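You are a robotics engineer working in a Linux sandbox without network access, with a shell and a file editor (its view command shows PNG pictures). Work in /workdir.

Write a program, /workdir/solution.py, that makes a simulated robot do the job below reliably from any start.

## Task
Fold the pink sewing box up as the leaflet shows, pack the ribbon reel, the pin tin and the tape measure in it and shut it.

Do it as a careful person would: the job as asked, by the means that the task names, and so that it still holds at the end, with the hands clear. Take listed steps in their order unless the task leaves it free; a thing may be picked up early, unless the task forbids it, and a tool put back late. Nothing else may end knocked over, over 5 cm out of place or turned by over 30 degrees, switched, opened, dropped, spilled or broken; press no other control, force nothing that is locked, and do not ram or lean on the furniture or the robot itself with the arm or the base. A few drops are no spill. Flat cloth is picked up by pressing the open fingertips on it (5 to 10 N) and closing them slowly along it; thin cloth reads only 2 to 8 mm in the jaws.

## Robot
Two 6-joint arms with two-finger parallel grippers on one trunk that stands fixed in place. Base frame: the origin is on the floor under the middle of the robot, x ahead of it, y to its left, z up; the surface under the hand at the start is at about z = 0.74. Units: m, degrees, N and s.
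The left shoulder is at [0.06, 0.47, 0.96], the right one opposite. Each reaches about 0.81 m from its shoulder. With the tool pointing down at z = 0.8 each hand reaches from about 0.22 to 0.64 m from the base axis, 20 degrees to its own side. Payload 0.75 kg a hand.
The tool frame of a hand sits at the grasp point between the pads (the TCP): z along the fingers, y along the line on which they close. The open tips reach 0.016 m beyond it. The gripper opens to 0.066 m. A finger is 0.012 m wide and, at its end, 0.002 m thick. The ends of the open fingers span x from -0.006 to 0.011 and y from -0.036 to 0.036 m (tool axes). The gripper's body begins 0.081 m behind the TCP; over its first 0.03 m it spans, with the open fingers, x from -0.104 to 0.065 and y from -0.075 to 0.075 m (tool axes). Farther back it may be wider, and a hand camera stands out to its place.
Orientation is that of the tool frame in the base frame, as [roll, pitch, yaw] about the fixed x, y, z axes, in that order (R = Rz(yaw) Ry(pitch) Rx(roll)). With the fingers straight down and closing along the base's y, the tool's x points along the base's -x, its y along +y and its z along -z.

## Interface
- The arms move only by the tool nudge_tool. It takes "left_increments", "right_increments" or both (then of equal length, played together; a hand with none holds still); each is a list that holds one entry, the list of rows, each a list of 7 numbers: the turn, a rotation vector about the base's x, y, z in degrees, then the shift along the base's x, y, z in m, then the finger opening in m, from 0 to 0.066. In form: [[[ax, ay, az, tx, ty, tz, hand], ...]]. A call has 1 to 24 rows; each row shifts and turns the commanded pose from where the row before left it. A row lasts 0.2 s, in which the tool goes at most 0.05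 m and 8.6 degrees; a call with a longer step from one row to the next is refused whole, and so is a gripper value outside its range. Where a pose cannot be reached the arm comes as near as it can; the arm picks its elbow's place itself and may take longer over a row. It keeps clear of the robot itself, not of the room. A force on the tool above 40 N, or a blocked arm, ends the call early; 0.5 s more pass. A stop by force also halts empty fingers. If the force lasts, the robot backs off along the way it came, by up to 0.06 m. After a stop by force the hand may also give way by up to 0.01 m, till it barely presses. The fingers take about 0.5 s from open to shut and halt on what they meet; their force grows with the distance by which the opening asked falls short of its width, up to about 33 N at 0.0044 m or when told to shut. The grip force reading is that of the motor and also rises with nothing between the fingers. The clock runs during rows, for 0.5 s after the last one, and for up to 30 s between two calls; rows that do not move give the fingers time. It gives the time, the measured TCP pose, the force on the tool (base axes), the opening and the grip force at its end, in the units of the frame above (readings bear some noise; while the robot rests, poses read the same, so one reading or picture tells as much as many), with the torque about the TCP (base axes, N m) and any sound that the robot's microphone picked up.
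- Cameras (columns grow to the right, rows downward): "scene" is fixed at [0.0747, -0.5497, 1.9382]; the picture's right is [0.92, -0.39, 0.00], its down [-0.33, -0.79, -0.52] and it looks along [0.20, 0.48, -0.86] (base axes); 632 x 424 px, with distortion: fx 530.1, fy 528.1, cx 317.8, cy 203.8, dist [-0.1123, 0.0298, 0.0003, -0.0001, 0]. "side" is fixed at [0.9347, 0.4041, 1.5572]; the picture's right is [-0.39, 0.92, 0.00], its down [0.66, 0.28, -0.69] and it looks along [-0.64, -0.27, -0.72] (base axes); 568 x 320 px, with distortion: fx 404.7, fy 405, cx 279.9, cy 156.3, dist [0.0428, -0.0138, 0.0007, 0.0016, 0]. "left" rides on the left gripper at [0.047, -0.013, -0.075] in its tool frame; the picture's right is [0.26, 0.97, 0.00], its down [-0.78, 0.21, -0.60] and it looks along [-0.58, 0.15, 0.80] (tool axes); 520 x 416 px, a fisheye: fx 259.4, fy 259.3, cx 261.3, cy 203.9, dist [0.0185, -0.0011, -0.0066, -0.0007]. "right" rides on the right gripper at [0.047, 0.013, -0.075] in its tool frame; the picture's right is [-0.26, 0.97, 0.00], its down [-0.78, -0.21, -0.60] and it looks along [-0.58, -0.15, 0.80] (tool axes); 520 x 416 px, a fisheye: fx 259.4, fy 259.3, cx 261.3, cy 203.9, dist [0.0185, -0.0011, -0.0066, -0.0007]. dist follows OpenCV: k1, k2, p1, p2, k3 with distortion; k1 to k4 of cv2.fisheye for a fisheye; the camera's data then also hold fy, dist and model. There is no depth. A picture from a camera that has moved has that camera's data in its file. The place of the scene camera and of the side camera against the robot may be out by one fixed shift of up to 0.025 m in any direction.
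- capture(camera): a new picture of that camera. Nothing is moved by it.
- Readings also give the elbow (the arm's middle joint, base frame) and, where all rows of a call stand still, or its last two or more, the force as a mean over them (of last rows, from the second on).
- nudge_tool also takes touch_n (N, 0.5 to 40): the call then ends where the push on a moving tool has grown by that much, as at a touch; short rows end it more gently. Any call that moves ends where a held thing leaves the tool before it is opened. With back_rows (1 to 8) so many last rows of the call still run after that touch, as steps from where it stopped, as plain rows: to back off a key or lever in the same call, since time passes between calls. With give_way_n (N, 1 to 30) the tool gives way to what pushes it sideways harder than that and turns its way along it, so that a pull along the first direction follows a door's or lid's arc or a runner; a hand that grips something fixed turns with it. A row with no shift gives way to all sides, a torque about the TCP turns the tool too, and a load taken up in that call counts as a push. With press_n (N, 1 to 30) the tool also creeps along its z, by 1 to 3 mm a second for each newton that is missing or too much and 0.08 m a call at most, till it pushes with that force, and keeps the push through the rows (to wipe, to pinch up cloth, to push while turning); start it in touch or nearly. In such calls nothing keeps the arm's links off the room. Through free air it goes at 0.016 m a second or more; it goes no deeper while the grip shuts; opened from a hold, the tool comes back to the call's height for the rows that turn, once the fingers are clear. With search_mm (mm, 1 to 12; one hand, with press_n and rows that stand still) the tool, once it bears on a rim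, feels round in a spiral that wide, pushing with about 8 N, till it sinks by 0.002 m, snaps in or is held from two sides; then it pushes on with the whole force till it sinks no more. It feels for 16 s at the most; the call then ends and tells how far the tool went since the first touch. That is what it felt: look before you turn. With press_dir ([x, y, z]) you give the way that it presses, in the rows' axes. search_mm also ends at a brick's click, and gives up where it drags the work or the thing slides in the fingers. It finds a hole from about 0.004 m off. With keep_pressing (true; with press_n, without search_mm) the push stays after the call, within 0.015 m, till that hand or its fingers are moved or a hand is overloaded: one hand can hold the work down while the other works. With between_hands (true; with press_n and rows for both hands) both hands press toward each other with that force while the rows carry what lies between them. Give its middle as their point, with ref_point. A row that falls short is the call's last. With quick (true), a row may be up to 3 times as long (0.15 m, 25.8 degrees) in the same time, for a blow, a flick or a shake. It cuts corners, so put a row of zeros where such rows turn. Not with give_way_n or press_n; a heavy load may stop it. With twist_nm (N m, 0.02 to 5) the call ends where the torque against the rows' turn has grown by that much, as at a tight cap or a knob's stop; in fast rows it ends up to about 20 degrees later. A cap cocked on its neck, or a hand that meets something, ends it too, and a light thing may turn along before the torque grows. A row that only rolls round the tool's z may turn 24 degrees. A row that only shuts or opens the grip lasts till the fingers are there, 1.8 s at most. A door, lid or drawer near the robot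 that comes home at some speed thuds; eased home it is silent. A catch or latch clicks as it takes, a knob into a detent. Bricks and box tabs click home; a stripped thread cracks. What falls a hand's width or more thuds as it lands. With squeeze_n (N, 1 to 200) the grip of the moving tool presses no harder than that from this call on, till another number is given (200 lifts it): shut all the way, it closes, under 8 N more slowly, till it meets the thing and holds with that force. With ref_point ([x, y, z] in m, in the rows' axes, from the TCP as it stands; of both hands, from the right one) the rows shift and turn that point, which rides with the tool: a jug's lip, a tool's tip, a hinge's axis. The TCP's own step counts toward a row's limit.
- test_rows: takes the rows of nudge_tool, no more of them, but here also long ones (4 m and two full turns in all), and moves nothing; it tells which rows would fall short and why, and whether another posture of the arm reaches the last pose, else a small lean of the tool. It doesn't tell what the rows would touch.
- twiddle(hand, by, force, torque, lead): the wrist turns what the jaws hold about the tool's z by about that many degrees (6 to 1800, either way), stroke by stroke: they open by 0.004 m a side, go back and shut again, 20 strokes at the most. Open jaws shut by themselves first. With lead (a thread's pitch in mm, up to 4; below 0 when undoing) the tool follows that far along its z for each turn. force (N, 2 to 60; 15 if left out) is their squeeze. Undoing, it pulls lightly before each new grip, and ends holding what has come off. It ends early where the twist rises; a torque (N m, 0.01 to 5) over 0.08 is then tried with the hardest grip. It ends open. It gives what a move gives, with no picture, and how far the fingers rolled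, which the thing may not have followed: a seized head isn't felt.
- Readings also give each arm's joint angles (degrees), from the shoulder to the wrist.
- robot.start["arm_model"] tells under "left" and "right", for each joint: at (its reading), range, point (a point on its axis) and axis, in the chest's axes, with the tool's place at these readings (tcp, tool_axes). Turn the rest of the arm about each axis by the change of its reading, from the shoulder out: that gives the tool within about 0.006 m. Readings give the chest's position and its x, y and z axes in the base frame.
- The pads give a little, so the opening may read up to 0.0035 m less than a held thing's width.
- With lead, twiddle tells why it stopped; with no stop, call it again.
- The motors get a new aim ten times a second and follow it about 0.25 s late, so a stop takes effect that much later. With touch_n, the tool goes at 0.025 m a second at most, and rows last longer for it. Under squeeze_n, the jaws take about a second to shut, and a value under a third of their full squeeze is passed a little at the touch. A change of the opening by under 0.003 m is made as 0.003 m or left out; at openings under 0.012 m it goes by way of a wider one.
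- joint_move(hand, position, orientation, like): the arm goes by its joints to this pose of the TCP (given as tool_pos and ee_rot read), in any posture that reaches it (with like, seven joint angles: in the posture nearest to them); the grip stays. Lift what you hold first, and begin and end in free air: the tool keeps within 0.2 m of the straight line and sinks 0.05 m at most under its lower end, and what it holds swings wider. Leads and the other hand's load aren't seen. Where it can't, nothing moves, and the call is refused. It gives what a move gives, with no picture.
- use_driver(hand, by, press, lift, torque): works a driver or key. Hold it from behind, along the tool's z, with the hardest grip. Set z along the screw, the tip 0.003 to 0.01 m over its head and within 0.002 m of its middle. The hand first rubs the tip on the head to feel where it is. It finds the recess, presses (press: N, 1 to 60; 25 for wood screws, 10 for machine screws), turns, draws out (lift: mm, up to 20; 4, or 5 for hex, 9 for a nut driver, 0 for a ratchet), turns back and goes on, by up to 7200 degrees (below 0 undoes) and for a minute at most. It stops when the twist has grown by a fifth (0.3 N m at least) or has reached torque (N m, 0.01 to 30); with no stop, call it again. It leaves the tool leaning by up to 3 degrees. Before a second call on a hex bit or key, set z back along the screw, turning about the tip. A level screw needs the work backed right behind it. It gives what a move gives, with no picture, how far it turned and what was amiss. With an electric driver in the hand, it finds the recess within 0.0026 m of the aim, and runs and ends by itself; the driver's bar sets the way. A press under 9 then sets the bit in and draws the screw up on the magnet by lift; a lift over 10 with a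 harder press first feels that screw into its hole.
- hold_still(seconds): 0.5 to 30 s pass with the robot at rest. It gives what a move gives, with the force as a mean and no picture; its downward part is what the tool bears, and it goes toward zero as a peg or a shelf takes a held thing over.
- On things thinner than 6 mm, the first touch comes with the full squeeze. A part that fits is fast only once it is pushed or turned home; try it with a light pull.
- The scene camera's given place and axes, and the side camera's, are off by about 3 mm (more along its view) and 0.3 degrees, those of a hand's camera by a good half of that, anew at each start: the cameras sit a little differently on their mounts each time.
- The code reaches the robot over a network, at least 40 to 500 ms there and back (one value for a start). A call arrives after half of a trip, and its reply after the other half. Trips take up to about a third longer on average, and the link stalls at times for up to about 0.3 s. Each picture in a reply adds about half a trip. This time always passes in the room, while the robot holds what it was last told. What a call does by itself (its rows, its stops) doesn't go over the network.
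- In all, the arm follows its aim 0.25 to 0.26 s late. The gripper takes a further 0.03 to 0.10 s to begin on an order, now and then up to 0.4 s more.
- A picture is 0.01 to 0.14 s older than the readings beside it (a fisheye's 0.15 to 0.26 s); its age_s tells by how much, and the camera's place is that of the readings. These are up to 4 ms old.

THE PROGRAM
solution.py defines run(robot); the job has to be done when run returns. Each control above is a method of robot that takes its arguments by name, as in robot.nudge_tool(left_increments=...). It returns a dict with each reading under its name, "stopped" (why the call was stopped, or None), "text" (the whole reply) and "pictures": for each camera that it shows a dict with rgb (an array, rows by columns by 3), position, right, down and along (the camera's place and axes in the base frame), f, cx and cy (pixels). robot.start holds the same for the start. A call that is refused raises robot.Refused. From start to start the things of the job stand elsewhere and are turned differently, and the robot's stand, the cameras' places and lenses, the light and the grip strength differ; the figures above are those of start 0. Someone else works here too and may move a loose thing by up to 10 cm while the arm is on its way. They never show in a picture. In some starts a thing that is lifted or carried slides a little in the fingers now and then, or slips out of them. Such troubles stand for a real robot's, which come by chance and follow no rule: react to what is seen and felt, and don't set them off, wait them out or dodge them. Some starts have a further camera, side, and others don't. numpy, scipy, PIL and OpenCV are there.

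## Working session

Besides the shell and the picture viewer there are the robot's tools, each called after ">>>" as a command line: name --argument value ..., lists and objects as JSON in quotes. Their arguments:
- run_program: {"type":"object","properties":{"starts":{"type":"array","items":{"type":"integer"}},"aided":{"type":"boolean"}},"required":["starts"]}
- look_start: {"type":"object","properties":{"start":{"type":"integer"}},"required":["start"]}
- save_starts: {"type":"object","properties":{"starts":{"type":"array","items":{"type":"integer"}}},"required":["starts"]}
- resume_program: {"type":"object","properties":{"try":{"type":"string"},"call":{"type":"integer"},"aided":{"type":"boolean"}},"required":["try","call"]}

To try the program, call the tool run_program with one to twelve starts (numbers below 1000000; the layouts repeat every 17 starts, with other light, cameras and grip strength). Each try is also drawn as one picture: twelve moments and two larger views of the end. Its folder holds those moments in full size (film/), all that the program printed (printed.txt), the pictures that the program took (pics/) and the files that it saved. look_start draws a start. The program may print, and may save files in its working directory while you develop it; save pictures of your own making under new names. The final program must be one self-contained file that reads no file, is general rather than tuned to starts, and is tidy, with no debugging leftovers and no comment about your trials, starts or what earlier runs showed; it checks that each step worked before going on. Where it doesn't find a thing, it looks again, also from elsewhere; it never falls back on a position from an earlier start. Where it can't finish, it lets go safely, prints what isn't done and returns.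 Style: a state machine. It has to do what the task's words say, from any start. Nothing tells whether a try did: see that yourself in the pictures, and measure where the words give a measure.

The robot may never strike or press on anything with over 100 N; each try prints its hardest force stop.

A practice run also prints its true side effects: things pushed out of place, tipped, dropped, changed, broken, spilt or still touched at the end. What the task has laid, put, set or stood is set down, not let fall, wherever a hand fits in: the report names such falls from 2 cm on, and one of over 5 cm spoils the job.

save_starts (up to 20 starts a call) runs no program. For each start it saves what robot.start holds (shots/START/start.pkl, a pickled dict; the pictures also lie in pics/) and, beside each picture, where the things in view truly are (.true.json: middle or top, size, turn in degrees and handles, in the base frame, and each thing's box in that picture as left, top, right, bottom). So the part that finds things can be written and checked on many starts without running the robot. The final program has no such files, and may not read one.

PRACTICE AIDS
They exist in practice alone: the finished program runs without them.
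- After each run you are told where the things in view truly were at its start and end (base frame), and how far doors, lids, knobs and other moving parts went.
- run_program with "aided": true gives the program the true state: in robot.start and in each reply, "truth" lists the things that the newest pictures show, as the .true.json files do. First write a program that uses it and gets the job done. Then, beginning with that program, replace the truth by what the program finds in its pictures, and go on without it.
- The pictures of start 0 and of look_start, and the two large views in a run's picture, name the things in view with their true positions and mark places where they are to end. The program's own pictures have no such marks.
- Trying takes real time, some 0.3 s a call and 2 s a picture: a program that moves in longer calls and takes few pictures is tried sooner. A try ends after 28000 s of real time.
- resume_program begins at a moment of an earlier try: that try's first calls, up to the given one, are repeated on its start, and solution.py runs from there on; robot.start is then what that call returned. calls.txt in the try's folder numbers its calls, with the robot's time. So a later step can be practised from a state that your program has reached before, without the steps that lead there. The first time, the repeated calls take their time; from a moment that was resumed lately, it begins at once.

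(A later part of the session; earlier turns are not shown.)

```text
truly, at the start (base frame, m): pink sewing box middle [0.478, 0.197, 0.741], turned -1.0 degrees; ribbon reel middle [0.31, -0.194, 0.753], turned 94.0 degrees; pink sewing box inside top [0.478, 0.198, 0.743], turned -1.0 degrees; pin tin middle [0.393, -0.173, 0.753], turned 108.0 degrees; tape measure middle [0.474, -0.15, 0.753], turned 114.0 degrees; notions tray middle [0.393, -0.173, 0.744], turned 104.0 degrees; pink sewing box left front ear middle [0.359, 0.077, 0.741], turned to -0.0 degrees (shut 90.0, open 0.0); pink sewing box left side middle [0.362, 0.199, 0.741], turned to 0.0 degrees (shut 90.0, open 0.0); pink sewing box front wall middle [0.475, 0.075, 0.741], turned to -0.0 degrees (shut 90.0, open 0.0); pink sewing box wall top middle [0.474, 0.047, 0.741], turned to -0.0 degrees (shut 90.0, open 0.0); pink sewing box inner wall middle [0.474, 0.02, 0.741], turned to 0.0 degrees (shut 90.0, open 0.0); pink sewing box left back ear middle [0.364, 0.32, 0.741], turned to 0.0 degrees (shut 90.0, open 0.0); pink sewing box back wall middle [0.48, 0.318, 0.741], turned to -0.0 degrees (shut 90.0, open 0.0); pink sewing box right front ear middle [0.591, 0.072, 0.741], turned to -0.0 degrees (shut 90.0, open 0.0); pink sewing box right side middle [0.594, 0.194, 0.741], turned to 0.0 degrees (shut 90.0, open 0.0); pink sewing box left lid wing middle [0.377, 0.439, 0.741], turned to 0.0 degrees (shut 90.0, open 0.0)
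truly, at the end (base frame, m): pink sewing box inside top [0.405, 0.065, 0.743], turned 13.0 degrees; pink sewing box lid middle [0.404, 0.068, 0.787], turned to 92.8 degrees (shut 90.0, open 0.0); notions tray middle [0.393, -0.171, 0.744], turned 105.0 degrees; pink sewing box left lid wing middle [0.319, 0.047, 0.768], turned to 87.9 degrees (shut 90.0, open 0.0); pink sewing box left side middle [0.316, 0.043, 0.766], turned to 89.4 degrees (shut 90.0, open 0.0); pink sewing box wall top middle [0.426, -0.028, 0.791], turned to 81.0 degrees (shut 90.0, open 0.0); pink sewing box back wall middle [0.384, 0.158, 0.766], turned to 89.3 degrees (shut 90.0, open 0.0); pink sewing box inner wall middle [0.425, -0.025, 0.767], turned to 98.1 degrees (shut 90.0, open 0.0); pink sewing box front wall middle [0.426, -0.031, 0.766], turned to 89.5 degrees (shut 90.0, open 0.0); pink sewing box right side middle [0.495, 0.083, 0.766], turned to 89.7 degrees (shut 90.0, open 0.0)
truly, parts that move: pink sewing box left front ear turns from 90 (shut) to 0 (open) degrees: -0 at the start, -27 to 145.2 on the way, 89.6 at the end; pink sewing box left side turns from 90 (shut) to 0 (open) degrees: 0 at the start, 0 to 145.8 on the way, 89.4 at the end; pink sewing box front wall turns from 90 (shut) to 0 (open) degrees: -0 at the start, -0 to 90.5 on the way, 89.5 at the end; pink sewing box wall top turns from 90 (shut) to 0 (open) degrees: -0 at the start, -0 to 97.7 on the way, 81 at the end; pink sewing box inner wall turns from 90 (shut) to 0 (open) degrees: 0 at the start, 0 to 109.3 on the way, 98.1 at the end; pink sewing box left back ear turns from 90 (shut) to 0 (open) degrees: 0 at the start, -26.9 to 152.5 on the way, 89.5 at the end; pink sewing box back wall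 turns from 90 (shut) to 0 (open) degrees: -0 at the start, -2.4 to 90.5 on the way, 89.3 at the end; pink sewing box right front ear turns from 90 (shut) to 0 (open) degrees: -0 at the start, -27.9 to 135.6 on the way, 89.6 at the end
pack: the tape measure is not in the hand
The box is folded, packed and shut.

start 304: the program ran to its end; ended at 938 s after 585 calls; force stops 0; side effects: none; picture: runs/056_start304/film.png
truly, at the start (base frame, m): pink sewing box middle [0.404, 0.082, 0.741], turned -2.0 degrees; ribbon reel middle [0.492, -0.251, 0.753], turned -86.0 degrees; pink sewing box inside top [0.404, 0.084, 0.743], turned -2.0 degrees; pin tin middle [0.409, -0.272, 0.753], turned -72.0 degrees; tape measure middle [0.328, -0.295, 0.753], turned -66.0 degrees; pink sewing box left side middle [0.287, 0.086, 0.741], turned to 0.0 degrees (shut 90.0, open 0.0); pink sewing box front wall middle [0.399, -0.039, 0.741], turned to -0.0 degrees (shut 90.0, open 0.0); pink sewing box left front ear middle [0.283, -0.037, 0.741], turned to -0.0 degrees (shut 90.0, open 0.0); pink sewing box wall top middle [0.399, -0.067, 0.741], turned to -0.0 degrees (shut 90.0, open 0.0); pink sewing box back wall middle [0.408, 0.203, 0.741], turned to -0.0 degrees (shut 90.0, open 0.0); pink sewing box left back ear middle [0.292, 0.206, 0.741], turned to 0.0 degrees (shut 90.0, open 0.0); pink sewing box inner wall middle [0.398, -0.095, 0.741], turned to 0.0 degrees (shut 90.0, open 0.0); pink sewing box right side middle [0.52, 0.078, 0.741], turned to 0.0 degrees (shut 90.0, open 0.0); pink sewing box right front ear middle [0.515, -0.044, 0.741], turned to -0.0 degrees (shut 90.0, open 0.0); pink sewing box right back ear middle [0.523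, 0.199, 0.741], turned to 0.0 degrees (shut 90.0, open 0.0); notions tray middle [0.409, -0.272, 0.744], turned -76.0 degrees
truly, at the end (base frame, m): pink sewing box inside top [0.399, 0.052, 0.743], turned 13.0 degrees; notions tray middle [0.409, -0.272, 0.744], turned -76.0 degrees; pink sewing box lid middle [0.398, 0.056, 0.787], turned to 93.5 degrees (shut 90.0, open 0.0); pink sewing box left lid wing middle [0.313, 0.035, 0.768], turned to 87.9 degrees (shut 90.0, open 0.0); pink sewing box left side middle [0.31, 0.03, 0.766], turned to 89.7 degrees (shut 90.0, open 0.0); pink sewing box wall top middle [0.42, -0.041, 0.791], turned to 81.8 degrees (shut 90.0, open 0.0); pink sewing box back wall middle [0.378, 0.145, 0.766], turned to 88.6 degrees (shut 90.0, open 0.0); pink sewing box inner wall middle [0.419, -0.037, 0.767], turned to 97.3 degrees (shut 90.0, open 0.0); pink sewing box lid flap middle [0.418, -0.033, 0.764], turned to 86.5 degrees (shut 90.0, open 0.0); pink sewing box front wall middle [0.42, -0.044, 0.766], turned to 89.5 degrees (shut 90.0, open 0.0); pink sewing box right side middle [0.488, 0.071, 0.766], turned to 89.8 degrees (shut 90.0, open 0.0); red test lead middle [0.721, -0.369, 0.758]; yellow test lead middle [0.73, -0.349, 0.753]; blue test lead middle [0.726, -0.39, 0.754]; black test lead middle [0.717, -0.45, 0.758]; sewing box leaflet middle [0.745, 0.062, 0.873], turned -100.0 degrees
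truly, parts that move: pink sewing box left side turns from 90 (shut) to 0 (open) degrees: 0 at the start, 0 to 146 on the way, 89.7 at the end; pink sewing box front wall turns from 90 (shut) to 0 (open) degrees: -0 at the start, -0 to 90.5 on the way, 89.5 at the end; pink sewing box left front ear turns from 90 (shut) to 0 (open) degrees: -0 at the start, -27.5 to 135.3 on the way, 89.6 at the end; pink sewing box wall top turns from 90 (shut) to 0 (open) degrees: -0 at the start, -0 to 103.2 on the way, 81.8 at the end; pink sewing box back wall turns from 90 (shut) to 0 (open) degrees: -0 at the start, -2.3 to 90.6 on the way, 88.6 at the end; pink sewing box left back ear turns from 90 (shut) to 0 (open) degrees: 0 at the start, -27.4 to 156.3 on the way, 91.6 at the end; pink sewing box inner wall turns from 90 (shut) to 0 (open) degrees: 0 at the start, 0 to 109.8 on the way, 97.3 at the end; pink sewing box right side turns from 90 (shut) to 0 (open) degrees: 0 at the start, 0 to 147 on the way, 89.8 at the end
pack: the tape measure is not in the hand
The box is folded, packed and shut.

start 305: the program ran to its end; ended at 1074 s after 620 calls; force stops 1, the hardest at 40 N; side effects: none; picture: runs/056_start305/film.png
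truly, at the start (base frame, m): pink sewing box middle [0.5, 0.267, 0.741], turned -9.0 degrees; ribbon reel middle [0.505, -0.165, 0.753], turned -133.0 degrees; pink sewing box inside top [0.5, 0.268, 0.743], turned -9.0 degrees; pin tin middle [0.434, -0.118, 0.753], turned -119.0 degrees; tape measure middle [0.362, -0.074, 0.753], turned -113.0 degrees; pink sewing box left side middle [0.385, 0.284, 0.741], turned to 0.0 degrees (shut 90.0, open 0.0); notions tray middle [0.434, -0.118, 0.744], turned -123.0 degrees; pink sewing box left front ear middle [0.367, 0.163, 0.741], turned to -0.0 degrees (shut 90.0, open 0.0); pink sewing box left back ear middle [0.403, 0.403, 0.741], turned to 0.0 degrees (shut 90.0, open 0.0); pink sewing box front wall middle [0.482, 0.147, 0.741], turned to -0.0 degrees (shut 90.0, open 0.0); pink sewing box wall top middle [0.478, 0.119, 0.741], turned to -0.0 degrees (shut 90.0, open 0.0); pink sewing box inner wall middle [0.474, 0.092, 0.741], turned to 0.0 degrees (shut 90.0, open 0.0); pink sewing box back wall middle [0.518, 0.386, 0.741], turned to -0.0 degrees (shut 90.0, open 0.0); pink sewing box right side middle [0.615, 0.249, 0.741], turned to 0.0 degrees (shut 90.0, open 0.0); pink sewing box right front ear middle [0.597, 0.128, 0.741], turned to -0.0 degrees (shut 90.0, open 0.0); pink sewing box left lid wing middle [0.431, 0.52, 0.741], turned to 0.0 degrees (shut 90.0, open 0.0)
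truly, at the end (base frame, m): pink sewing box middle [0.407, 0.124, 0.741], turned 11.0 degrees; pink sewing box inside top [0.407, 0.126, 0.743], turned 11.0 degrees; notions tray middle [0.434, -0.116, 0.744], turned -125.0 degrees; pink sewing box lid middle [0.405, 0.131, 0.793], turned to 91.1 degrees (shut 90.0, open 0.0); pink sewing box wall top middle [0.424, 0.032, 0.791], turned to 83.0 degrees (shut 90.0, open 0.0); pink sewing box left lid wing middle [0.32, 0.111, 0.774], turned to 87.8 degrees (shut 90.0, open 0.0); pink sewing box lid flap middle [0.423, 0.04, 0.776], turned to 88.2 degrees (shut 90.0, open 0.0); pink sewing box front wall middle [0.425, 0.029, 0.766], turned to 89.5 degrees (shut 90.0, open 0.0); pink sewing box inner wall middle [0.423, 0.036, 0.767], turned to 96.1 degrees (shut 90.0, open 0.0); pink sewing box left side middle [0.317, 0.107, 0.766], turned to 89.4 degrees (shut 90.0, open 0.0); pink sewing box left back ear middle [0.326, 0.204, 0.766], turned to 89.4 degrees (shut 90.0, open 0.0); pink sewing box back wall middle [0.389, 0.22, 0.766], turned to 87.3 degrees (shut 90.0, open 0.0); pink sewing box right side middle [0.497, 0.141, 0.766], turned to 89.4 degrees (shut 90.0, open 0.0)
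truly, parts that move: pink sewing box left side turns from 90 (shut) to 0 (open) degrees: 0 at the start, 0 to 138.5 on the way, 89.4 at the end; pink sewing box left front ear turns from 90 (shut) to 0 (open) degrees: -0 at the start, -8.3 to 136.6 on the way, 89.6 at the end; pink sewing box left back ear turns from 90 (shut) to 0 (open) degrees: 0 at the start, -8.3 to 153.6 on the way, 89.4 at the end; pink sewing box front wall turns from 90 (shut) to 0 (open) degrees: -0 at the start, -0 to 90.5 on the way, 89.5 at the end; pink sewing box wall top turns from 90 (shut) to 0 (open) degrees: -0 at the start, -0 to 98.2 on the way, 83 at the end; pink sewing box inner wall turns from 90 (shut) to 0 (open) degrees: 0 at the start, 0 to 109.2 on the way, 96.1 at the end; pink sewing box back wall turns from 90 (shut) to 0 (open) degrees: -0 at the start, -2.3 to 90.5 on the way, 87.3 at the end; pink sewing box right side turns from 90 (shut) to 0 (open) degrees: 0 at the start, 0 to 145.2 on the way, 89.4 at the end
wrap: stopped in row 4 (right hand): the force on the tool passed its limit at 40 N (the readings are from after the stop); the commanded pose is now the measured one
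The box is folded, packed and shut.

start 306: the program ran to its end; ended at 1001 s after 541 calls; force stops 0; side effects: none; picture: runs/056_start306/film.png
truly, at the start (base frame, m): pink sewing box middle [0.34, 0.191, 0.741], turned 9.0 degrees; ribbon reel middle [0.507, -0.129, 0.753], turned -59.0 degrees; pink sewing box inside top [0.339, 0.193, 0.743], turned 9.0 degrees; pin tin middle [0.443, -0.184, 0.753], turned -45.0 degrees; tape measure middle [0.381, -0.241, 0.753], turned -39.0 degrees; pink sewing box front wall middle [0.359, 0.071, 0.741], turned to -0.0 degrees (shut 90.0, open 0.0); pink sewing box left side middle [0.225, 0.173, 0.741], turned to 0.0 degrees (shut 90.0, open 0.0); pink sewing box wall top middle [0.363, 0.044, 0.741], turned to -0.0 degrees (shut 90.0, open 0.0); pink sewing box left front ear middle [0.244, 0.052, 0.741], turned to -0.0 degrees (shut 90.0, open 0.0); pink sewing box inner wall middle [0.367, 0.017, 0.741], turned to 0.0 degrees (shut 90.0, open 0.0); pink sewing box right side middle [0.454, 0.209, 0.741], turned to 0.0 degrees (shut 90.0, open 0.0); pink sewing box back wall middle [0.321, 0.311, 0.741], turned to -0.0 degrees (shut 90.0, open 0.0); pink sewing box right front ear middle [0.473, 0.088, 0.741], turned to -0.0 degrees (shut 90.0, open 0.0); pink sewing box left back ear middle [0.206, 0.292, 0.741], turned to 0.0 degrees (shut 90.0, open 0.0); pink sewing box right back ear middle [0.435, 0.328, 0.741], turned to 0.0 degrees (shut 90.0, open 0.0); notions tray middle [0.443, -0.184, 0.744], turned -49.0 degrees
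truly, at the end (base frame, m): pink sewing box inside top [0.382, 0.06, 0.743], turned 8.0 degrees; notions tray middle [0.447, -0.18, 0.744], turned -48.0 degrees; pink sewing box lid middle [0.381, 0.064, 0.787], turned to 92.7 degrees (shut 90.0, open 0.0); pink sewing box wall top middle [0.396, -0.034, 0.791], turned to 81.2 degrees (shut 90.0, open 0.0); pink sewing box left lid wing middle [0.295, 0.049, 0.768], turned to 87.9 degrees (shut 90.0, open 0.0); pink sewing box left side middle [0.291, 0.045, 0.766], turned to 89.5 degrees (shut 90.0, open 0.0); pink sewing box front wall middle [0.396, -0.037, 0.766], turned to 89.5 degrees (shut 90.0, open 0.0); pink sewing box inner wall middle [0.395, -0.03, 0.767], turned to 97.9 degrees (shut 90.0, open 0.0); pink sewing box left back ear middle [0.305, 0.141, 0.766], turned to 90.1 degrees (shut 90.0, open 0.0); pink sewing box back wall middle [0.368, 0.154, 0.766], turned to 89.4 degrees (shut 90.0, open 0.0); pink sewing box right lid wing middle [0.468, 0.074, 0.768], turned to 87.9 degrees (shut 90.0, open 0.0); pink sewing box right side middle [0.473, 0.072, 0.766], turned to 89.8 degrees (shut 90.0, open 0.0); red test lead middle [0.724, -0.191, 0.758]; yellow test lead middle [0.728, -0.169, 0.753]; blue test lead middle [0.733, -0.21, 0.754]; black test lead middle [0.737, -0.271, 0.758]
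truly, parts that move: pink sewing box front wall turns from 90 (shut) to 0 (open) degrees: -0 at the start, -0 to 90.5 on the way, 89.5 at the end; pink sewing box left side turns from 90 (shut) to 0 (open) degrees: 0 at the start, 0 to 142.7 on the way, 89.5 at the end; pink sewing box wall top turns from 90 (shut) to 0 (open) degrees: -0 at the start, -0 to 99.5 on the way, 81.2 at the end; pink sewing box left front ear turns from 90 (shut) to 0 (open) degrees: -0 at the start, -18.5 to 140.1 on the way, 89.6 at the end; pink sewing box inner wall turns from 90 (shut) to 0 (open) degrees: 0 at the start, 0 to 109.7 on the way, 97.9 at the end; pink sewing box right side turns from 90 (shut) to 0 (open) degrees: 0 at the start, 0 to 146.6 on the way, 89.8 at the end; pink sewing box back wall turns from 90 (shut) to 0 (open) degrees: -0 at the start, -2.3 to 90.5 on the way, 89.4 at the end; pink sewing box right front ear turns from 90 (shut) to 0 (open) degrees: -0 at the start, -27.9 to 139 on the way, 89.6 at the end
The box is folded, packed and shut.

start 307: the program ran to its end; ended at 966 s after 516 calls; force stops 0; side effects: none; picture: runs/056_start307/film.png
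truly, at the start (base frame, m): pink sewing box middle [0.434, 0.162, 0.741], turned 10.0 degrees; ribbon reel middle [0.472, -0.26, 0.753], turned 107.0 degrees; pink sewing box inside top [0.434, 0.164, 0.743], turned 10.0 degrees; pin tin middle [0.548, -0.222, 0.753], turned 121.0 degrees; tape measure middle [0.623, -0.182, 0.753], turned 127.0 degrees; pink sewing box left front ear middle [0.34, 0.022, 0.741], turned to -0.0 degrees (shut 90.0, open 0.0); pink sewing box left side middle [0.319, 0.142, 0.741], turned to 0.0 degrees (shut 90.0, open 0.0); pink sewing box front wall middle [0.454, 0.042, 0.741], turned to -0.0 degrees (shut 90.0, open 0.0); notions tray middle [0.548, -0.222, 0.744], turned 117.0 degrees; pink sewing box wall top middle [0.459, 0.015, 0.741], turned to -0.0 degrees (shut 90.0, open 0.0); pink sewing box inner wall middle [0.463, -0.012, 0.741], turned to 0.0 degrees (shut 90.0, open 0.0); pink sewing box left back ear middle [0.299, 0.261, 0.741], turned to 0.0 degrees (shut 90.0, open 0.0); pink sewing box right front ear middle [0.569, 0.06, 0.741], turned to -0.0 degrees (shut 90.0, open 0.0); pink sewing box back wall middle [0.414, 0.281, 0.741], turned to -0.0 degrees (shut 90.0, open 0.0); pink sewing box right side middle [0.548, 0.181, 0.741], turned to 0.0 degrees (shut 90.0, open 0.0); pink sewing box right back ear middle [0.528, 0.3, 0.741], turned to 0.0 degrees (shut 90.0, open 0.0)
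truly, at the end (base frame, m): pink sewing box inside top [0.404, 0.053, 0.743], turned 12.0 degrees; pink sewing box lid middle [0.404, 0.056, 0.787], turned to 92.7 degrees (shut 90.0, open 0.0); pink sewing box left lid wing middle [0.318, 0.035, 0.768], turned to 87.9 degrees (shut 90.0, open 0.0); pink sewing box left side middle [0.315, 0.032, 0.766], turned to 89.5 degrees (shut 90.0, open 0.0); pink sewing box wall top middle [0.424, -0.04, 0.791], turned to 80.7 degrees (shut 90.0, open 0.0); pink sewing box back wall middle [0.384, 0.146, 0.766], turned to 89.4 degrees (shut 90.0, open 0.0); pink sewing box inner wall middle [0.424, -0.037, 0.767], turned to 98.3 degrees (shut 90.0, open 0.0); notions tray middle [0.55, -0.22, 0.744], turned 116.0 degrees; pink sewing box front wall middle [0.425, -0.044, 0.766], turned to 89.5 degrees (shut 90.0, open 0.0); pink sewing box right side middle [0.494, 0.07, 0.766], turned to 89.5 degrees (shut 90.0, open 0.0)
truly, parts that move: pink sewing box left front ear turns from 90 (shut) to 0 (open) degrees: -0 at the start, -17.4 to 143.1 on the way, 89.6 at the end; pink sewing box left side turns from 90 (shut) to 0 (open) degrees: 0 at the start, 0 to 142.3 on the way, 89.5 at the end; pink sewing box front wall turns from 90 (shut) to 0 (open) degrees: -0 at the start, -0 to 90.6 on the way, 89.5 at the end; pink sewing box wall top turns from 90 (shut) to 0 (open) degrees: -0 at the start, -0 to 97.3 on the way, 80.7 at the end; pink sewing box inner wall turns from 90 (shut) to 0 (open) degrees: 0 at the start, 0 to 109.4 on the way, 98.3 at the end; pink sewing box left back ear turns from 90 (shut) to 0 (open) degrees: 0 at the start, -17.4 to 152.4 on the way, 91 at the end; pink sewing box right front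 ear turns from 90 (shut) to 0 (open) degrees: -0 at the start, -27.9 to 138.7 on the way, 89.6 at the end; pink sewing box back wall turns from 90 (shut) to 0 (open) degrees: -0 at the start, -2.2 to 90.5 on the way, 89.4 at the end
The box is folded, packed and shut.

start 308: the program ran to its end; ended at 881 s after 516 calls; force stops 0; side effects: none; picture: runs/056_start308/film.png
truly, at the start (base frame, m): pink sewing box middle [0.386, 0.127, 0.741], turned -16.0 degrees; ribbon reel middle [0.514, -0.287, 0.753], turned -111.0 degrees; pink sewing box inside top [0.387, 0.129, 0.743], turned -16.0 degrees; pin tin middle [0.431, -0.271, 0.753], turned -97.0 degrees; tape measure middle [0.347, -0.258, 0.753], turned -91.0 degrees; notions tray middle [0.431, -0.271, 0.744], turned -101.0 degrees; pink sewing box left front ear middle [0.24, 0.042, 0.741], turned to -0.0 degrees (shut 90.0, open 0.0); pink sewing box front wall middle [0.352, 0.011, 0.741], turned to -0.0 degrees (shut 90.0, open 0.0); pink sewing box wall top middle [0.344, -0.016, 0.741], turned to -0.0 degrees (shut 90.0, open 0.0); pink sewing box inner wall middle [0.336, -0.042, 0.741], turned to 0.0 degrees (shut 90.0, open 0.0); pink sewing box left side middle [0.275, 0.16, 0.741], turned to 0.0 degrees (shut 90.0, open 0.0); pink sewing box right front ear middle [0.463, -0.023, 0.741], turned to -0.0 degrees (shut 90.0, open 0.0); pink sewing box right side middle [0.498, 0.094, 0.741], turned to 0.0 degrees (shut 90.0, open 0.0); pink sewing box left back ear middle [0.309, 0.276, 0.741], turned to 0.0 degrees (shut 90.0, open 0.0); black test lead middle [0.772, -0.371, 0.758]; pink sewing box back wall middle [0.42, 0.243, 0.741], turned to -0.0 degrees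 (shut 90.0, open 0.0)
truly, at the end (base frame, m): pink sewing box inside top [0.402, 0.052, 0.743], turned 11.0 degrees; notions tray middle [0.431, -0.271, 0.744], turned -101.0 degrees; pink sewing box lid middle [0.401, 0.056, 0.787], turned to 92.8 degrees (shut 90.0, open 0.0); pink sewing box left lid wing middle [0.315, 0.037, 0.768], turned to 87.9 degrees (shut 90.0, open 0.0); pink sewing box left side middle [0.312, 0.033, 0.766], turned to 89.5 degrees (shut 90.0, open 0.0); pink sewing box wall top middle [0.42, -0.041, 0.791], turned to 81.9 degrees (shut 90.0, open 0.0); pink sewing box back wall middle [0.383, 0.146, 0.766], turned to 89.2 degrees (shut 90.0, open 0.0); pink sewing box inner wall middle [0.419, -0.037, 0.767], turned to 97.2 degrees (shut 90.0, open 0.0); pink sewing box front wall middle [0.421, -0.044, 0.766], turned to 89.5 degrees (shut 90.0, open 0.0); pink sewing box right side middle [0.492, 0.069, 0.766], turned to 89.5 degrees (shut 90.0, open 0.0); sewing box leaflet middle [0.736, 0.111, 0.873], turned -87.0 degrees; red test lead middle [0.77, -0.29, 0.758]
truly, parts that move: pink sewing box left front ear turns from 90 (shut) to 0 (open) degrees: -0 at the start, -22.3 to 142.9 on the way, 89.6 at the end; pink sewing box front wall turns from 90 (shut) to 0 (open) degrees: -0 at the start, -0 to 90.6 on the way, 89.5 at the end; pink sewing box wall top turns from 90 (shut) to 0 (open) degrees: -0 at the start, -0 to 97.7 on the way, 81.9 at the end; pink sewing box inner wall turns from 90 (shut) to 0 (open) degrees: 0 at the start, 0 to 109.9 on the way, 97.2 at the end; pink sewing box left side turns from 90 (shut) to 0 (open) degrees: 0 at the start, 0 to 144.1 on the way, 89.5 at the end; pink sewing box right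 front ear turns from 90 (shut) to 0 (open) degrees: -0 at the start, -27.9 to 145.6 on the way, 89.6 at the end; pink sewing box right side turns from 90 (shut) to 0 (open) degrees: 0 at the start, 0 to 146.6 on the way, 89.5 at the end; pink sewing box left back ear turns from 90 (shut) to 0 (open) degrees: 0 at the start, -22.3 to 154.1 on the way, 90.5 at the end
The box is folded, packed and shut.

start 309: the program ran to its end; ended at 842 s after 497 calls; force stops 0; side effects: none; picture: runs/056_start309/film.png
truly, at the start (base frame, m): pink sewing box middle [0.462, 0.097, 0.741], turned 13.0 degrees; ribbon reel middle [0.493, -0.229, 0.753], turned -60.0 degrees; pink sewing box inside top [0.461, 0.099, 0.743], turned 13.0 degrees; pin tin middle [0.428, -0.283, 0.753], turned -46.0 degrees; tape measure middle [0.365, -0.339, 0.753], turned -40.0 degrees; pink sewing box left side middle [0.348, 0.071, 0.741], turned to 0.0 degrees (shut 90.0, open 0.0); pink sewing box left back ear middle [0.322, 0.189, 0.741], turned to 0.0 degrees (shut 90.0, open 0.0); pink sewing box back wall middle [0.435, 0.215, 0.741], turned to -0.0 degrees (shut 90.0, open 0.0); pink sewing box left front ear middle [0.375, -0.048, 0.741], turned to -0.0 degrees (shut 90.0, open 0.0); pink sewing box front wall middle [0.488, -0.021, 0.741], turned to -0.0 degrees (shut 90.0, open 0.0); notions tray middle [0.428, -0.283, 0.744], turned -50.0 degrees; pink sewing box wall top middle [0.495, -0.048, 0.741], turned to -0.0 degrees (shut 90.0, open 0.0); pink sewing box left lid wing middle [0.305, 0.308, 0.741], turned to 0.0 degrees (shut 90.0, open 0.0); pink sewing box right side middle [0.575, 0.123, 0.741], turned to 0.0 degrees (shut 90.0, open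 0.0); pink sewing box inner wall middle [0.501, -0.075, 0.741], turned to 0.0 degrees (shut 90.0, open 0.0); pink sewing box lid middle [0.41, 0.329, 0.741], turned to 0.0 degrees (shut 90.0, open 0.0)
truly, at the end (base frame, m): pink sewing box inside top [0.409, 0.05, 0.743], turned 11.0 degrees; notions tray middle [0.428, -0.283, 0.744], turned -50.0 degrees; pink sewing box lid middle [0.408, 0.054, 0.787], turned to 93.0 degrees (shut 90.0, open 0.0); pink sewing box left lid wing middle [0.322, 0.034, 0.768], turned to 87.9 degrees (shut 90.0, open 0.0); pink sewing box left side middle [0.319, 0.03, 0.766], turned to 89.7 degrees (shut 90.0, open 0.0); pink sewing box wall top middle [0.427, -0.044, 0.791], turned to 81.3 degrees (shut 90.0, open 0.0); pink sewing box back wall middle [0.39, 0.143, 0.766], turned to 89.1 degrees (shut 90.0, open 0.0); pink sewing box inner wall middle [0.427, -0.04, 0.767], turned to 97.8 degrees (shut 90.0, open 0.0); pink sewing box front wall middle [0.428, -0.047, 0.766], turned to 89.5 degrees (shut 90.0, open 0.0); pink sewing box right side middle [0.499, 0.066, 0.766], turned to 89.9 degrees (shut 90.0, open 0.0)
truly, parts that move: pink sewing box left side turns from 90 (shut) to 0 (open) degrees: 0 at the start, 0 to 145.8 on the way, 89.7 at the end; pink sewing box left back ear turns from 90 (shut) to 0 (open) degrees: 0 at the start, -26.9 to 154.7 on the way, 90.5 at the end; pink sewing box back wall turns from 90 (shut) to 0 (open) degrees: -0 at the start, -2.3 to 90.5 on the way, 89.1 at the end; pink sewing box left front ear turns from 90 (shut) to 0 (open) degrees: -0 at the start, -27 to 139.9 on the way, 89.6 at the end; pink sewing box front wall turns from 90 (shut) to 0 (open) degrees: -0 at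 the start, -0 to 90.5 on the way, 89.5 at the end; pink sewing box wall top turns from 90 (shut) to 0 (open) degrees: -0 at the start, -0 to 100.6 on the way, 81.3 at the end; pink sewing box left lid wing turns from 90 (shut) to 0 (open) degrees: 0 at the start, 0 to 148 on the way, 87.9 at the end; pink sewing box right side turns from 90 (shut) to 0 (open) degrees: 0 at the start, 0 to 146.7 on the way, 89.9 at the end
The box is folded, packed and shut.

start 310: the program ran to its end; ended at 1041 s after 517 calls; force stops 0; side effects: none; picture: runs/056_start310/film.png
truly, at the start (base frame, m): pink sewing box middle [0.326, 0.126, 0.741], turned 20.0 degrees; ribbon reel middle [0.433, -0.242, 0.753], turned -54.0 degrees; pink sewing box inside top [0.326, 0.128, 0.743], turned 20.0 degrees; pin tin middle [0.373, -0.303, 0.753], turned -40.0 degrees; tape measure middle [0.316, -0.365, 0.753], turned -34.0 degrees; pink sewing box front wall middle [0.368, 0.012, 0.741], turned to -0.0 degrees (shut 90.0, open 0.0); pink sewing box wall top middle [0.378, -0.014, 0.741], turned to -0.0 degrees (shut 90.0, open 0.0); pink sewing box inner wall middle [0.387, -0.04, 0.741], turned to 0.0 degrees (shut 90.0, open 0.0); pink sewing box left front ear middle [0.259, -0.029, 0.741], turned to -0.0 degrees (shut 90.0, open 0.0); pink sewing box right front ear middle [0.477, 0.051, 0.741], turned to -0.0 degrees (shut 90.0, open 0.0); notions tray middle [0.373, -0.303, 0.744], turned -44.0 degrees; pink sewing box left side middle [0.217, 0.086, 0.741], turned to 0.0 degrees (shut 90.0, open 0.0); pink sewing box right side middle [0.436, 0.166, 0.741], turned to 0.0 degrees (shut 90.0, open 0.0); pink sewing box back wall middle [0.285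, 0.24, 0.741], turned to -0.0 degrees (shut 90.0, open 0.0); sewing box leaflet middle [0.663, 0.067, 0.873], turned -80.0 degrees; pink sewing box left back ear middle [0.176, 0.2, 0.741], turned to 0.0 degrees (shut 90.0, open 0.0)
truly, at the end (base frame, m): pink sewing box inside top [0.362, 0.047, 0.743], turned 6.0 degrees; notions tray middle [0.373, -0.303, 0.744], turned -44.0 degrees; pink sewing box lid middle [0.362, 0.051, 0.787], turned to 93.6 degrees (shut 90.0, open 0.0); pink sewing box left lid wing middle [0.275, 0.039, 0.768], turned to 87.9 degrees (shut 90.0, open 0.0); pink sewing box left side middle [0.271, 0.035, 0.766], turned to 89.5 degrees (shut 90.0, open 0.0); pink sewing box wall top middle [0.373, -0.048, 0.791], turned to 81.7 degrees (shut 90.0, open 0.0); pink sewing box back wall middle [0.352, 0.142, 0.766], turned to 88.5 degrees (shut 90.0, open 0.0); pink sewing box inner wall middle [0.372, -0.044, 0.767], turned to 97.4 degrees (shut 90.0, open 0.0); pink sewing box front wall middle [0.373, -0.051, 0.766], turned to 89.5 degrees (shut 90.0, open 0.0); pink sewing box right lid wing middle [0.449, 0.058, 0.768], turned to 87.9 degrees (shut 90.0, open 0.0); pink sewing box right side middle [0.453, 0.055, 0.766], turned to 90.1 degrees (shut 90.0, open 0.0); red test lead middle [0.702, -0.304, 0.758]; yellow test lead middle [0.709, -0.284, 0.753]; blue test lead middle [0.709, -0.325, 0.754]; sewing box leaflet middle [0.663, 0.067, 0.873], turned -80.0 degrees; black test lead middle [0.705, -0.386, 0.758]
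truly, parts that move: pink sewing box front wall turns from 90 (shut) to 0 (open) degrees: -0 at the start, -0 to 90.5 on the way, 89.5 at the end; pink sewing box wall top turns from 90 (shut) to 0 (open) degrees: -0 at the start, -0 to 99.4 on the way, 81.7 at the end; pink sewing box inner wall turns from 90 (shut) to 0 (open) degrees: 0 at the start, -1.4 to 110.9 on the way, 97.4 at the end; pink sewing box left front ear turns from 90 (shut) to 0 (open) degrees: -0 at the start, -25.3 to 141.9 on the way, 89.6 at the end; pink sewing box right front ear turns from 90 (shut) to 0 (open) degrees: -0 at the start, -27.9 to 129.3 on the way, 89.6 at the end; pink sewing box left side turns from 90 (shut) to 0 (open) degrees: 0 at the start, 0 to 145.2 on the way, 89.5 at the end; pink sewing box right side turns from 90 (shut) to 0 (open) degrees: 0 at the start, 0 to 146.7 on the way, 90.1 at the end; pink sewing box back wall turns from 90 (shut) to 0 (open) degrees: -0 at the start, -2.3 to 90.5 on the way, 88.5 at the end
The box is folded, packed and shut.

start 311: the program ran to its end; ended at 830 s after 486 calls; force stops 0; side effects: none; picture: runs/056_start311/film.png
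truly, at the start (base frame, m): pink sewing box middle [0.355, 0.1, 0.741], turned 15.0 degrees; ribbon reel middle [0.288, -0.29, 0.753], turned 64.0 degrees; pink sewing box inside top [0.354, 0.101, 0.743], turned 15.0 degrees; pin tin middle [0.37, -0.313, 0.753], turned 78.0 degrees; tape measure middle [0.452, -0.334, 0.753], turned 84.0 degrees; pink sewing box left front ear middle [0.275, -0.049, 0.741], turned to -0.0 degrees (shut 90.0, open 0.0); pink sewing box left side middle [0.243, 0.069, 0.741], turned to 0.0 degrees (shut 90.0, open 0.0); pink sewing box front wall middle [0.386, -0.017, 0.741], turned to -0.0 degrees (shut 90.0, open 0.0); pink sewing box wall top middle [0.394, -0.044, 0.741], turned to -0.0 degrees (shut 90.0, open 0.0); pink sewing box inner wall middle [0.401, -0.071, 0.741], turned to 0.0 degrees (shut 90.0, open 0.0); pink sewing box right front ear middle [0.499, 0.012, 0.741], turned to -0.0 degrees (shut 90.0, open 0.0); pink sewing box left back ear middle [0.211, 0.186, 0.741], turned to 0.0 degrees (shut 90.0, open 0.0); pink sewing box right side middle [0.467, 0.13, 0.741], turned to 0.0 degrees (shut 90.0, open 0.0); pink sewing box back wall middle [0.323, 0.217, 0.741], turned to -0.0 degrees (shut 90.0, open 0.0); notions tray middle [0.37, -0.313, 0.744], turned 74.0 degrees; pink sewing box right back ear middle [0.435, 0.247, 0.741], turned to 0.0 degrees (shut 90.0, open 0.0)
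truly, at the end (base frame, m): pink sewing box inside top [0.396, 0.054, 0.743], turned 14.0 degrees; notions tray middle [0.37, -0.313, 0.744], turned 74.0 degrees; pink sewing box lid middle [0.395, 0.057, 0.787], turned to 92.2 degrees (shut 90.0, open 0.0); pink sewing box left lid wing middle [0.311, 0.034, 0.768], turned to 87.9 degrees (shut 90.0, open 0.0); pink sewing box left side middle [0.307, 0.03, 0.766], turned to 89.7 degrees (shut 90.0, open 0.0); pink sewing box wall top middle [0.419, -0.039, 0.791], turned to 83.8 degrees (shut 90.0, open 0.0); pink sewing box back wall middle [0.374, 0.146, 0.766], turned to 89.9 degrees (shut 90.0, open 0.0); pink sewing box inner wall middle [0.418, -0.035, 0.767], turned to 95.4 degrees (shut 90.0, open 0.0); pink sewing box front wall middle [0.419, -0.042, 0.766], turned to 89.4 degrees (shut 90.0, open 0.0); pink sewing box right lid wing middle [0.481, 0.075, 0.768], turned to 87.9 degrees (shut 90.0, open 0.0); pink sewing box right side middle [0.485, 0.074, 0.766], turned to 89.9 degrees (shut 90.0, open 0.0); red test lead middle [0.74, -0.324, 0.758]; sewing box leaflet middle [0.717, 0.112, 0.873], turned -83.0 degrees; yellow test lead middle [0.746, -0.304, 0.753]; blue test lead middle [0.746, -0.345, 0.754]; black test lead middle [0.742, -0.406, 0.758]
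truly, parts that move: pink sewing box left front ear turns from 90 (shut) to 0 (open) degrees: -0 at the start, -27.9 to 141.5 on the way, 89.6 at the end; pink sewing box left side turns from 90 (shut) to 0 (open) degrees: 0 at the start, 0 to 146.4 on the way, 89.7 at the end; pink sewing box front wall turns from 90 (shut) to 0 (open) degrees: -0 at the start, -0 to 90.5 on the way, 89.4 at the end; pink sewing box wall top turns from 90 (shut) to 0 (open) degrees: -0 at the start, -0 to 99 on the way, 83.8 at the end; pink sewing box inner wall turns from 90 (shut) to 0 (open) degrees: 0 at the start, 0 to 109.8 on the way, 95.4 at the end; pink sewing box right front ear turns from 90 (shut) to 0 (open) degrees: -0 at the start, -38.1 to 141.8 on the way, 89.6 at the end; pink sewing box left back ear turns from 90 (shut) to 0 (open) degrees: 0 at the start, -27.9 to 153.8 on the way, 90.1 at the end; pink sewing box right side turns from 90 (shut) to 0 (open) degrees: 0 at the start, 0 to 149.2 on the way, 89.9 at the end
The box is folded, packed and shut.
```

```bash
cd /workdir && cmp solution.py final_v1.py && ls runs/056_start305 runs/056_start305/film | tr '\n' ' '; ls runs/056_start305/pics | wc -l; ls runs/056_start305/pics | tail -24 | tr '\n' ' '; for s in 302 303 304 305; do echo; echo "# $s"; cat runs/056_start$s/printed.txt | cut -c1-160; grep -v -E "nudge_tool$|capture|hold_still$" runs/056_start$s/calls.txt | head; done
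```

```text
runs/056_start305: calls.txt film film.png pics printed.txt solution.py  runs/056_start305/film: 00_0s.png 01_77s.png 02_132s.png 03_266s.png 04_385s.png 05_484s.png 06_612s.png 07_684s.png 08_749s.png 09_861s.png 10_941s.png 11_1074s.png 420
615_scene.json 615_scene.png 616_side.json 616_side.png 634_left.json 634_left.png 635_right.json 635_right.png 636_scene.json 636_scene.png 637_side.json 637_side.png 644_left.json 644_left.png 645_right.json 645_right.png 646_scene.json 646_scene.png 647_side.json 647_side.png 649_right.json 649_right.png 656_right.json 656_right.png 
# 302
slide: stopped in row 7 (left hand): the force on the tool passed its limit at 40 N (the readings are from after the stop); the commanded pose is now the measur
The box is folded, packed and shut.

# 303
pack: the tape measure is not in the hand
The box is folded, packed and shut.

# 304
pack: the tape measure is not in the hand
The box is folded, packed and shut.

# 305
wrap: stopped in row 4 (right hand): the force on the tool passed its limit at 40 N (the readings are from after the stop); the commanded pose is now the measur
The box is folded, packed and shut.
```

View /workdir/runs/056_start305/film.png

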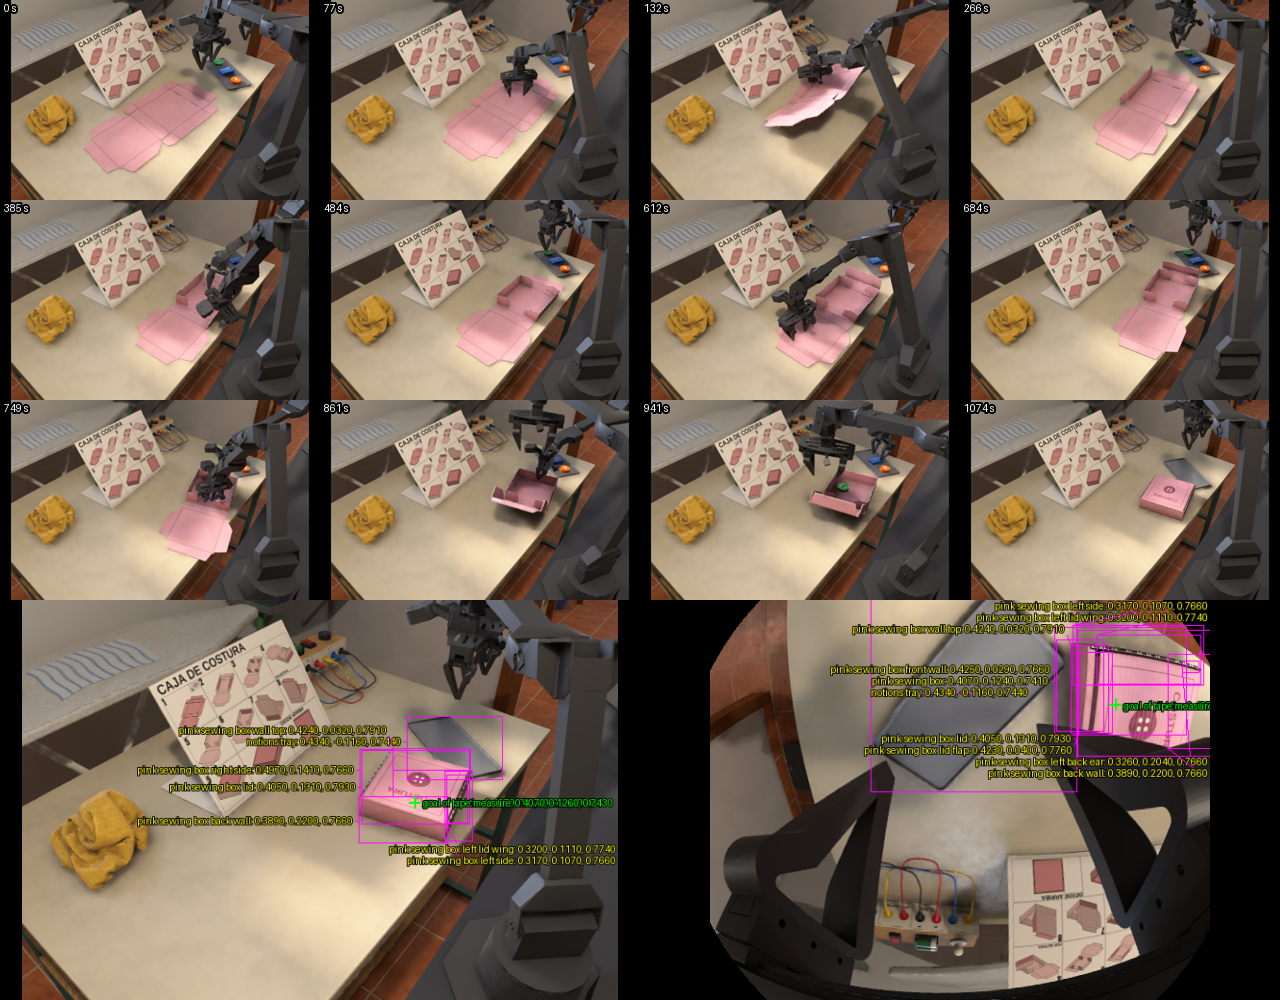

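```bash
cd /workdir && cmp solution.py final_v1.py && wc -l src/*.py && grep -n "def \|^class " src/d_job.py
```

```text
   490 src/a_base.py
   365 src/b_sight.py
   263 src/c_bench.py
   766 src/d_job.py
  1884 total
12:class Job(Bench):
15:    def __init__(self, robot):
21:    def calibrate(self):
46:    def seek(self, names, middle, reach, from_here=False):
62:    def survey(self):
68:    def station(self, step, *details):
83:    def crowding(self, place, front, tray):
92:    def drag(self):
98:        def pose(v, tilt, turn):
110:    def clear(self):
114:        def pose(tilt, v):
125:    def slide(self):
132:        def pose(spot, tilt, turn, part):
148:    def side_edge(self, k, track):
153:    def crease(self, k):
169:    def side(self, k):
195:    def on_ear(self, ear, angle, gap, *lean):
206:    def ear_stances(self, ear, hand):
214:    def ears(self, kind):
225:            def sweep(*stance):
245:    def square(self, k):
250:        def pose(v, tilt, flip, angle, back=0, **more):
263:    def front_edge(self):
271:    def kink(self):
284:    def front(self):
288:        def under(front, strain, inward, **more):
301:    def knee(self):
306:        def bent(front, slope):
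310:        def pose(u, tilt, flip, front, slope, push, lift, back=0, **more):
333:    def wrap(self):
335:        def pose(flattest, tilt, u, angle, height, out, gap, **more):
347:        def poses(*stance):
366:    def clench(self, tilt, u, low):
382:    def press_tabs(self, tilt, u):
401:    def back(self):
419:    def wing(self, k):
426:        def pose(turn, flip, angle, lift=0, back=0, **more):
430:        def twist(turn, flip, lift, first, last, **more):
435:        def poses(turn, flip, lift):
456:    def flap(self):
461:        def pose(flip, lowest, angle, part, back=0, **more):
466:        def twist(*grip, **more):
480:    def plan_carry(self, name):
493:        def grasp(lean, tilt):
496:        def drop(u, v, lean, tilt):
499:        def berth(u, v, lean):
502:        def fits(*spot):
508:        def poses(lean, tilt, *spot):
519:    def pack(self, name):
541:        def check_grip():
568:    def athwart(self, out, tilt):
572:    def shut(self):
580:        def push(u, out, tilt, angle, **more):
589:        def pushes(*stance):
592:        def stop(u, out, tilt):
615:    def tuck(self, left_tilt):
620:        def on_lid(lid):
623:        def on_flap(lid, flap):
626:        def wide(tilt, lid, **more):
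630:        def span(tilt, upper, lower, **more):
634:        def backstop(v, z):
657:    def recover(self):
673:def next_step(job):
675:    def wanting(state, angle, needed, wished):
718:def next_state(job):
748:def run(robot):
```

```bash
cd /workdir && for s in 302 303 304 305; do echo "== $s"; cat runs/056_start$s/printed.txt | head -60; done
```

```text
== 302
slide: stopped in row 7 (left hand): the force on the tool passed its limit at 40 N (the readings are from after the stop); the commanded pose is now the measured one
The box is folded, packed and shut.
== 303
pack: the tape measure is not in the hand
The box is folded, packed and shut.
== 304
pack: the tape measure is not in the hand
The box is folded, packed and shut.
== 305
wrap: stopped in row 4 (right hand): the force on the tool passed its limit at 40 N (the readings are from after the stop); the commanded pose is now the measured one
The box is folded, packed and shut.
```

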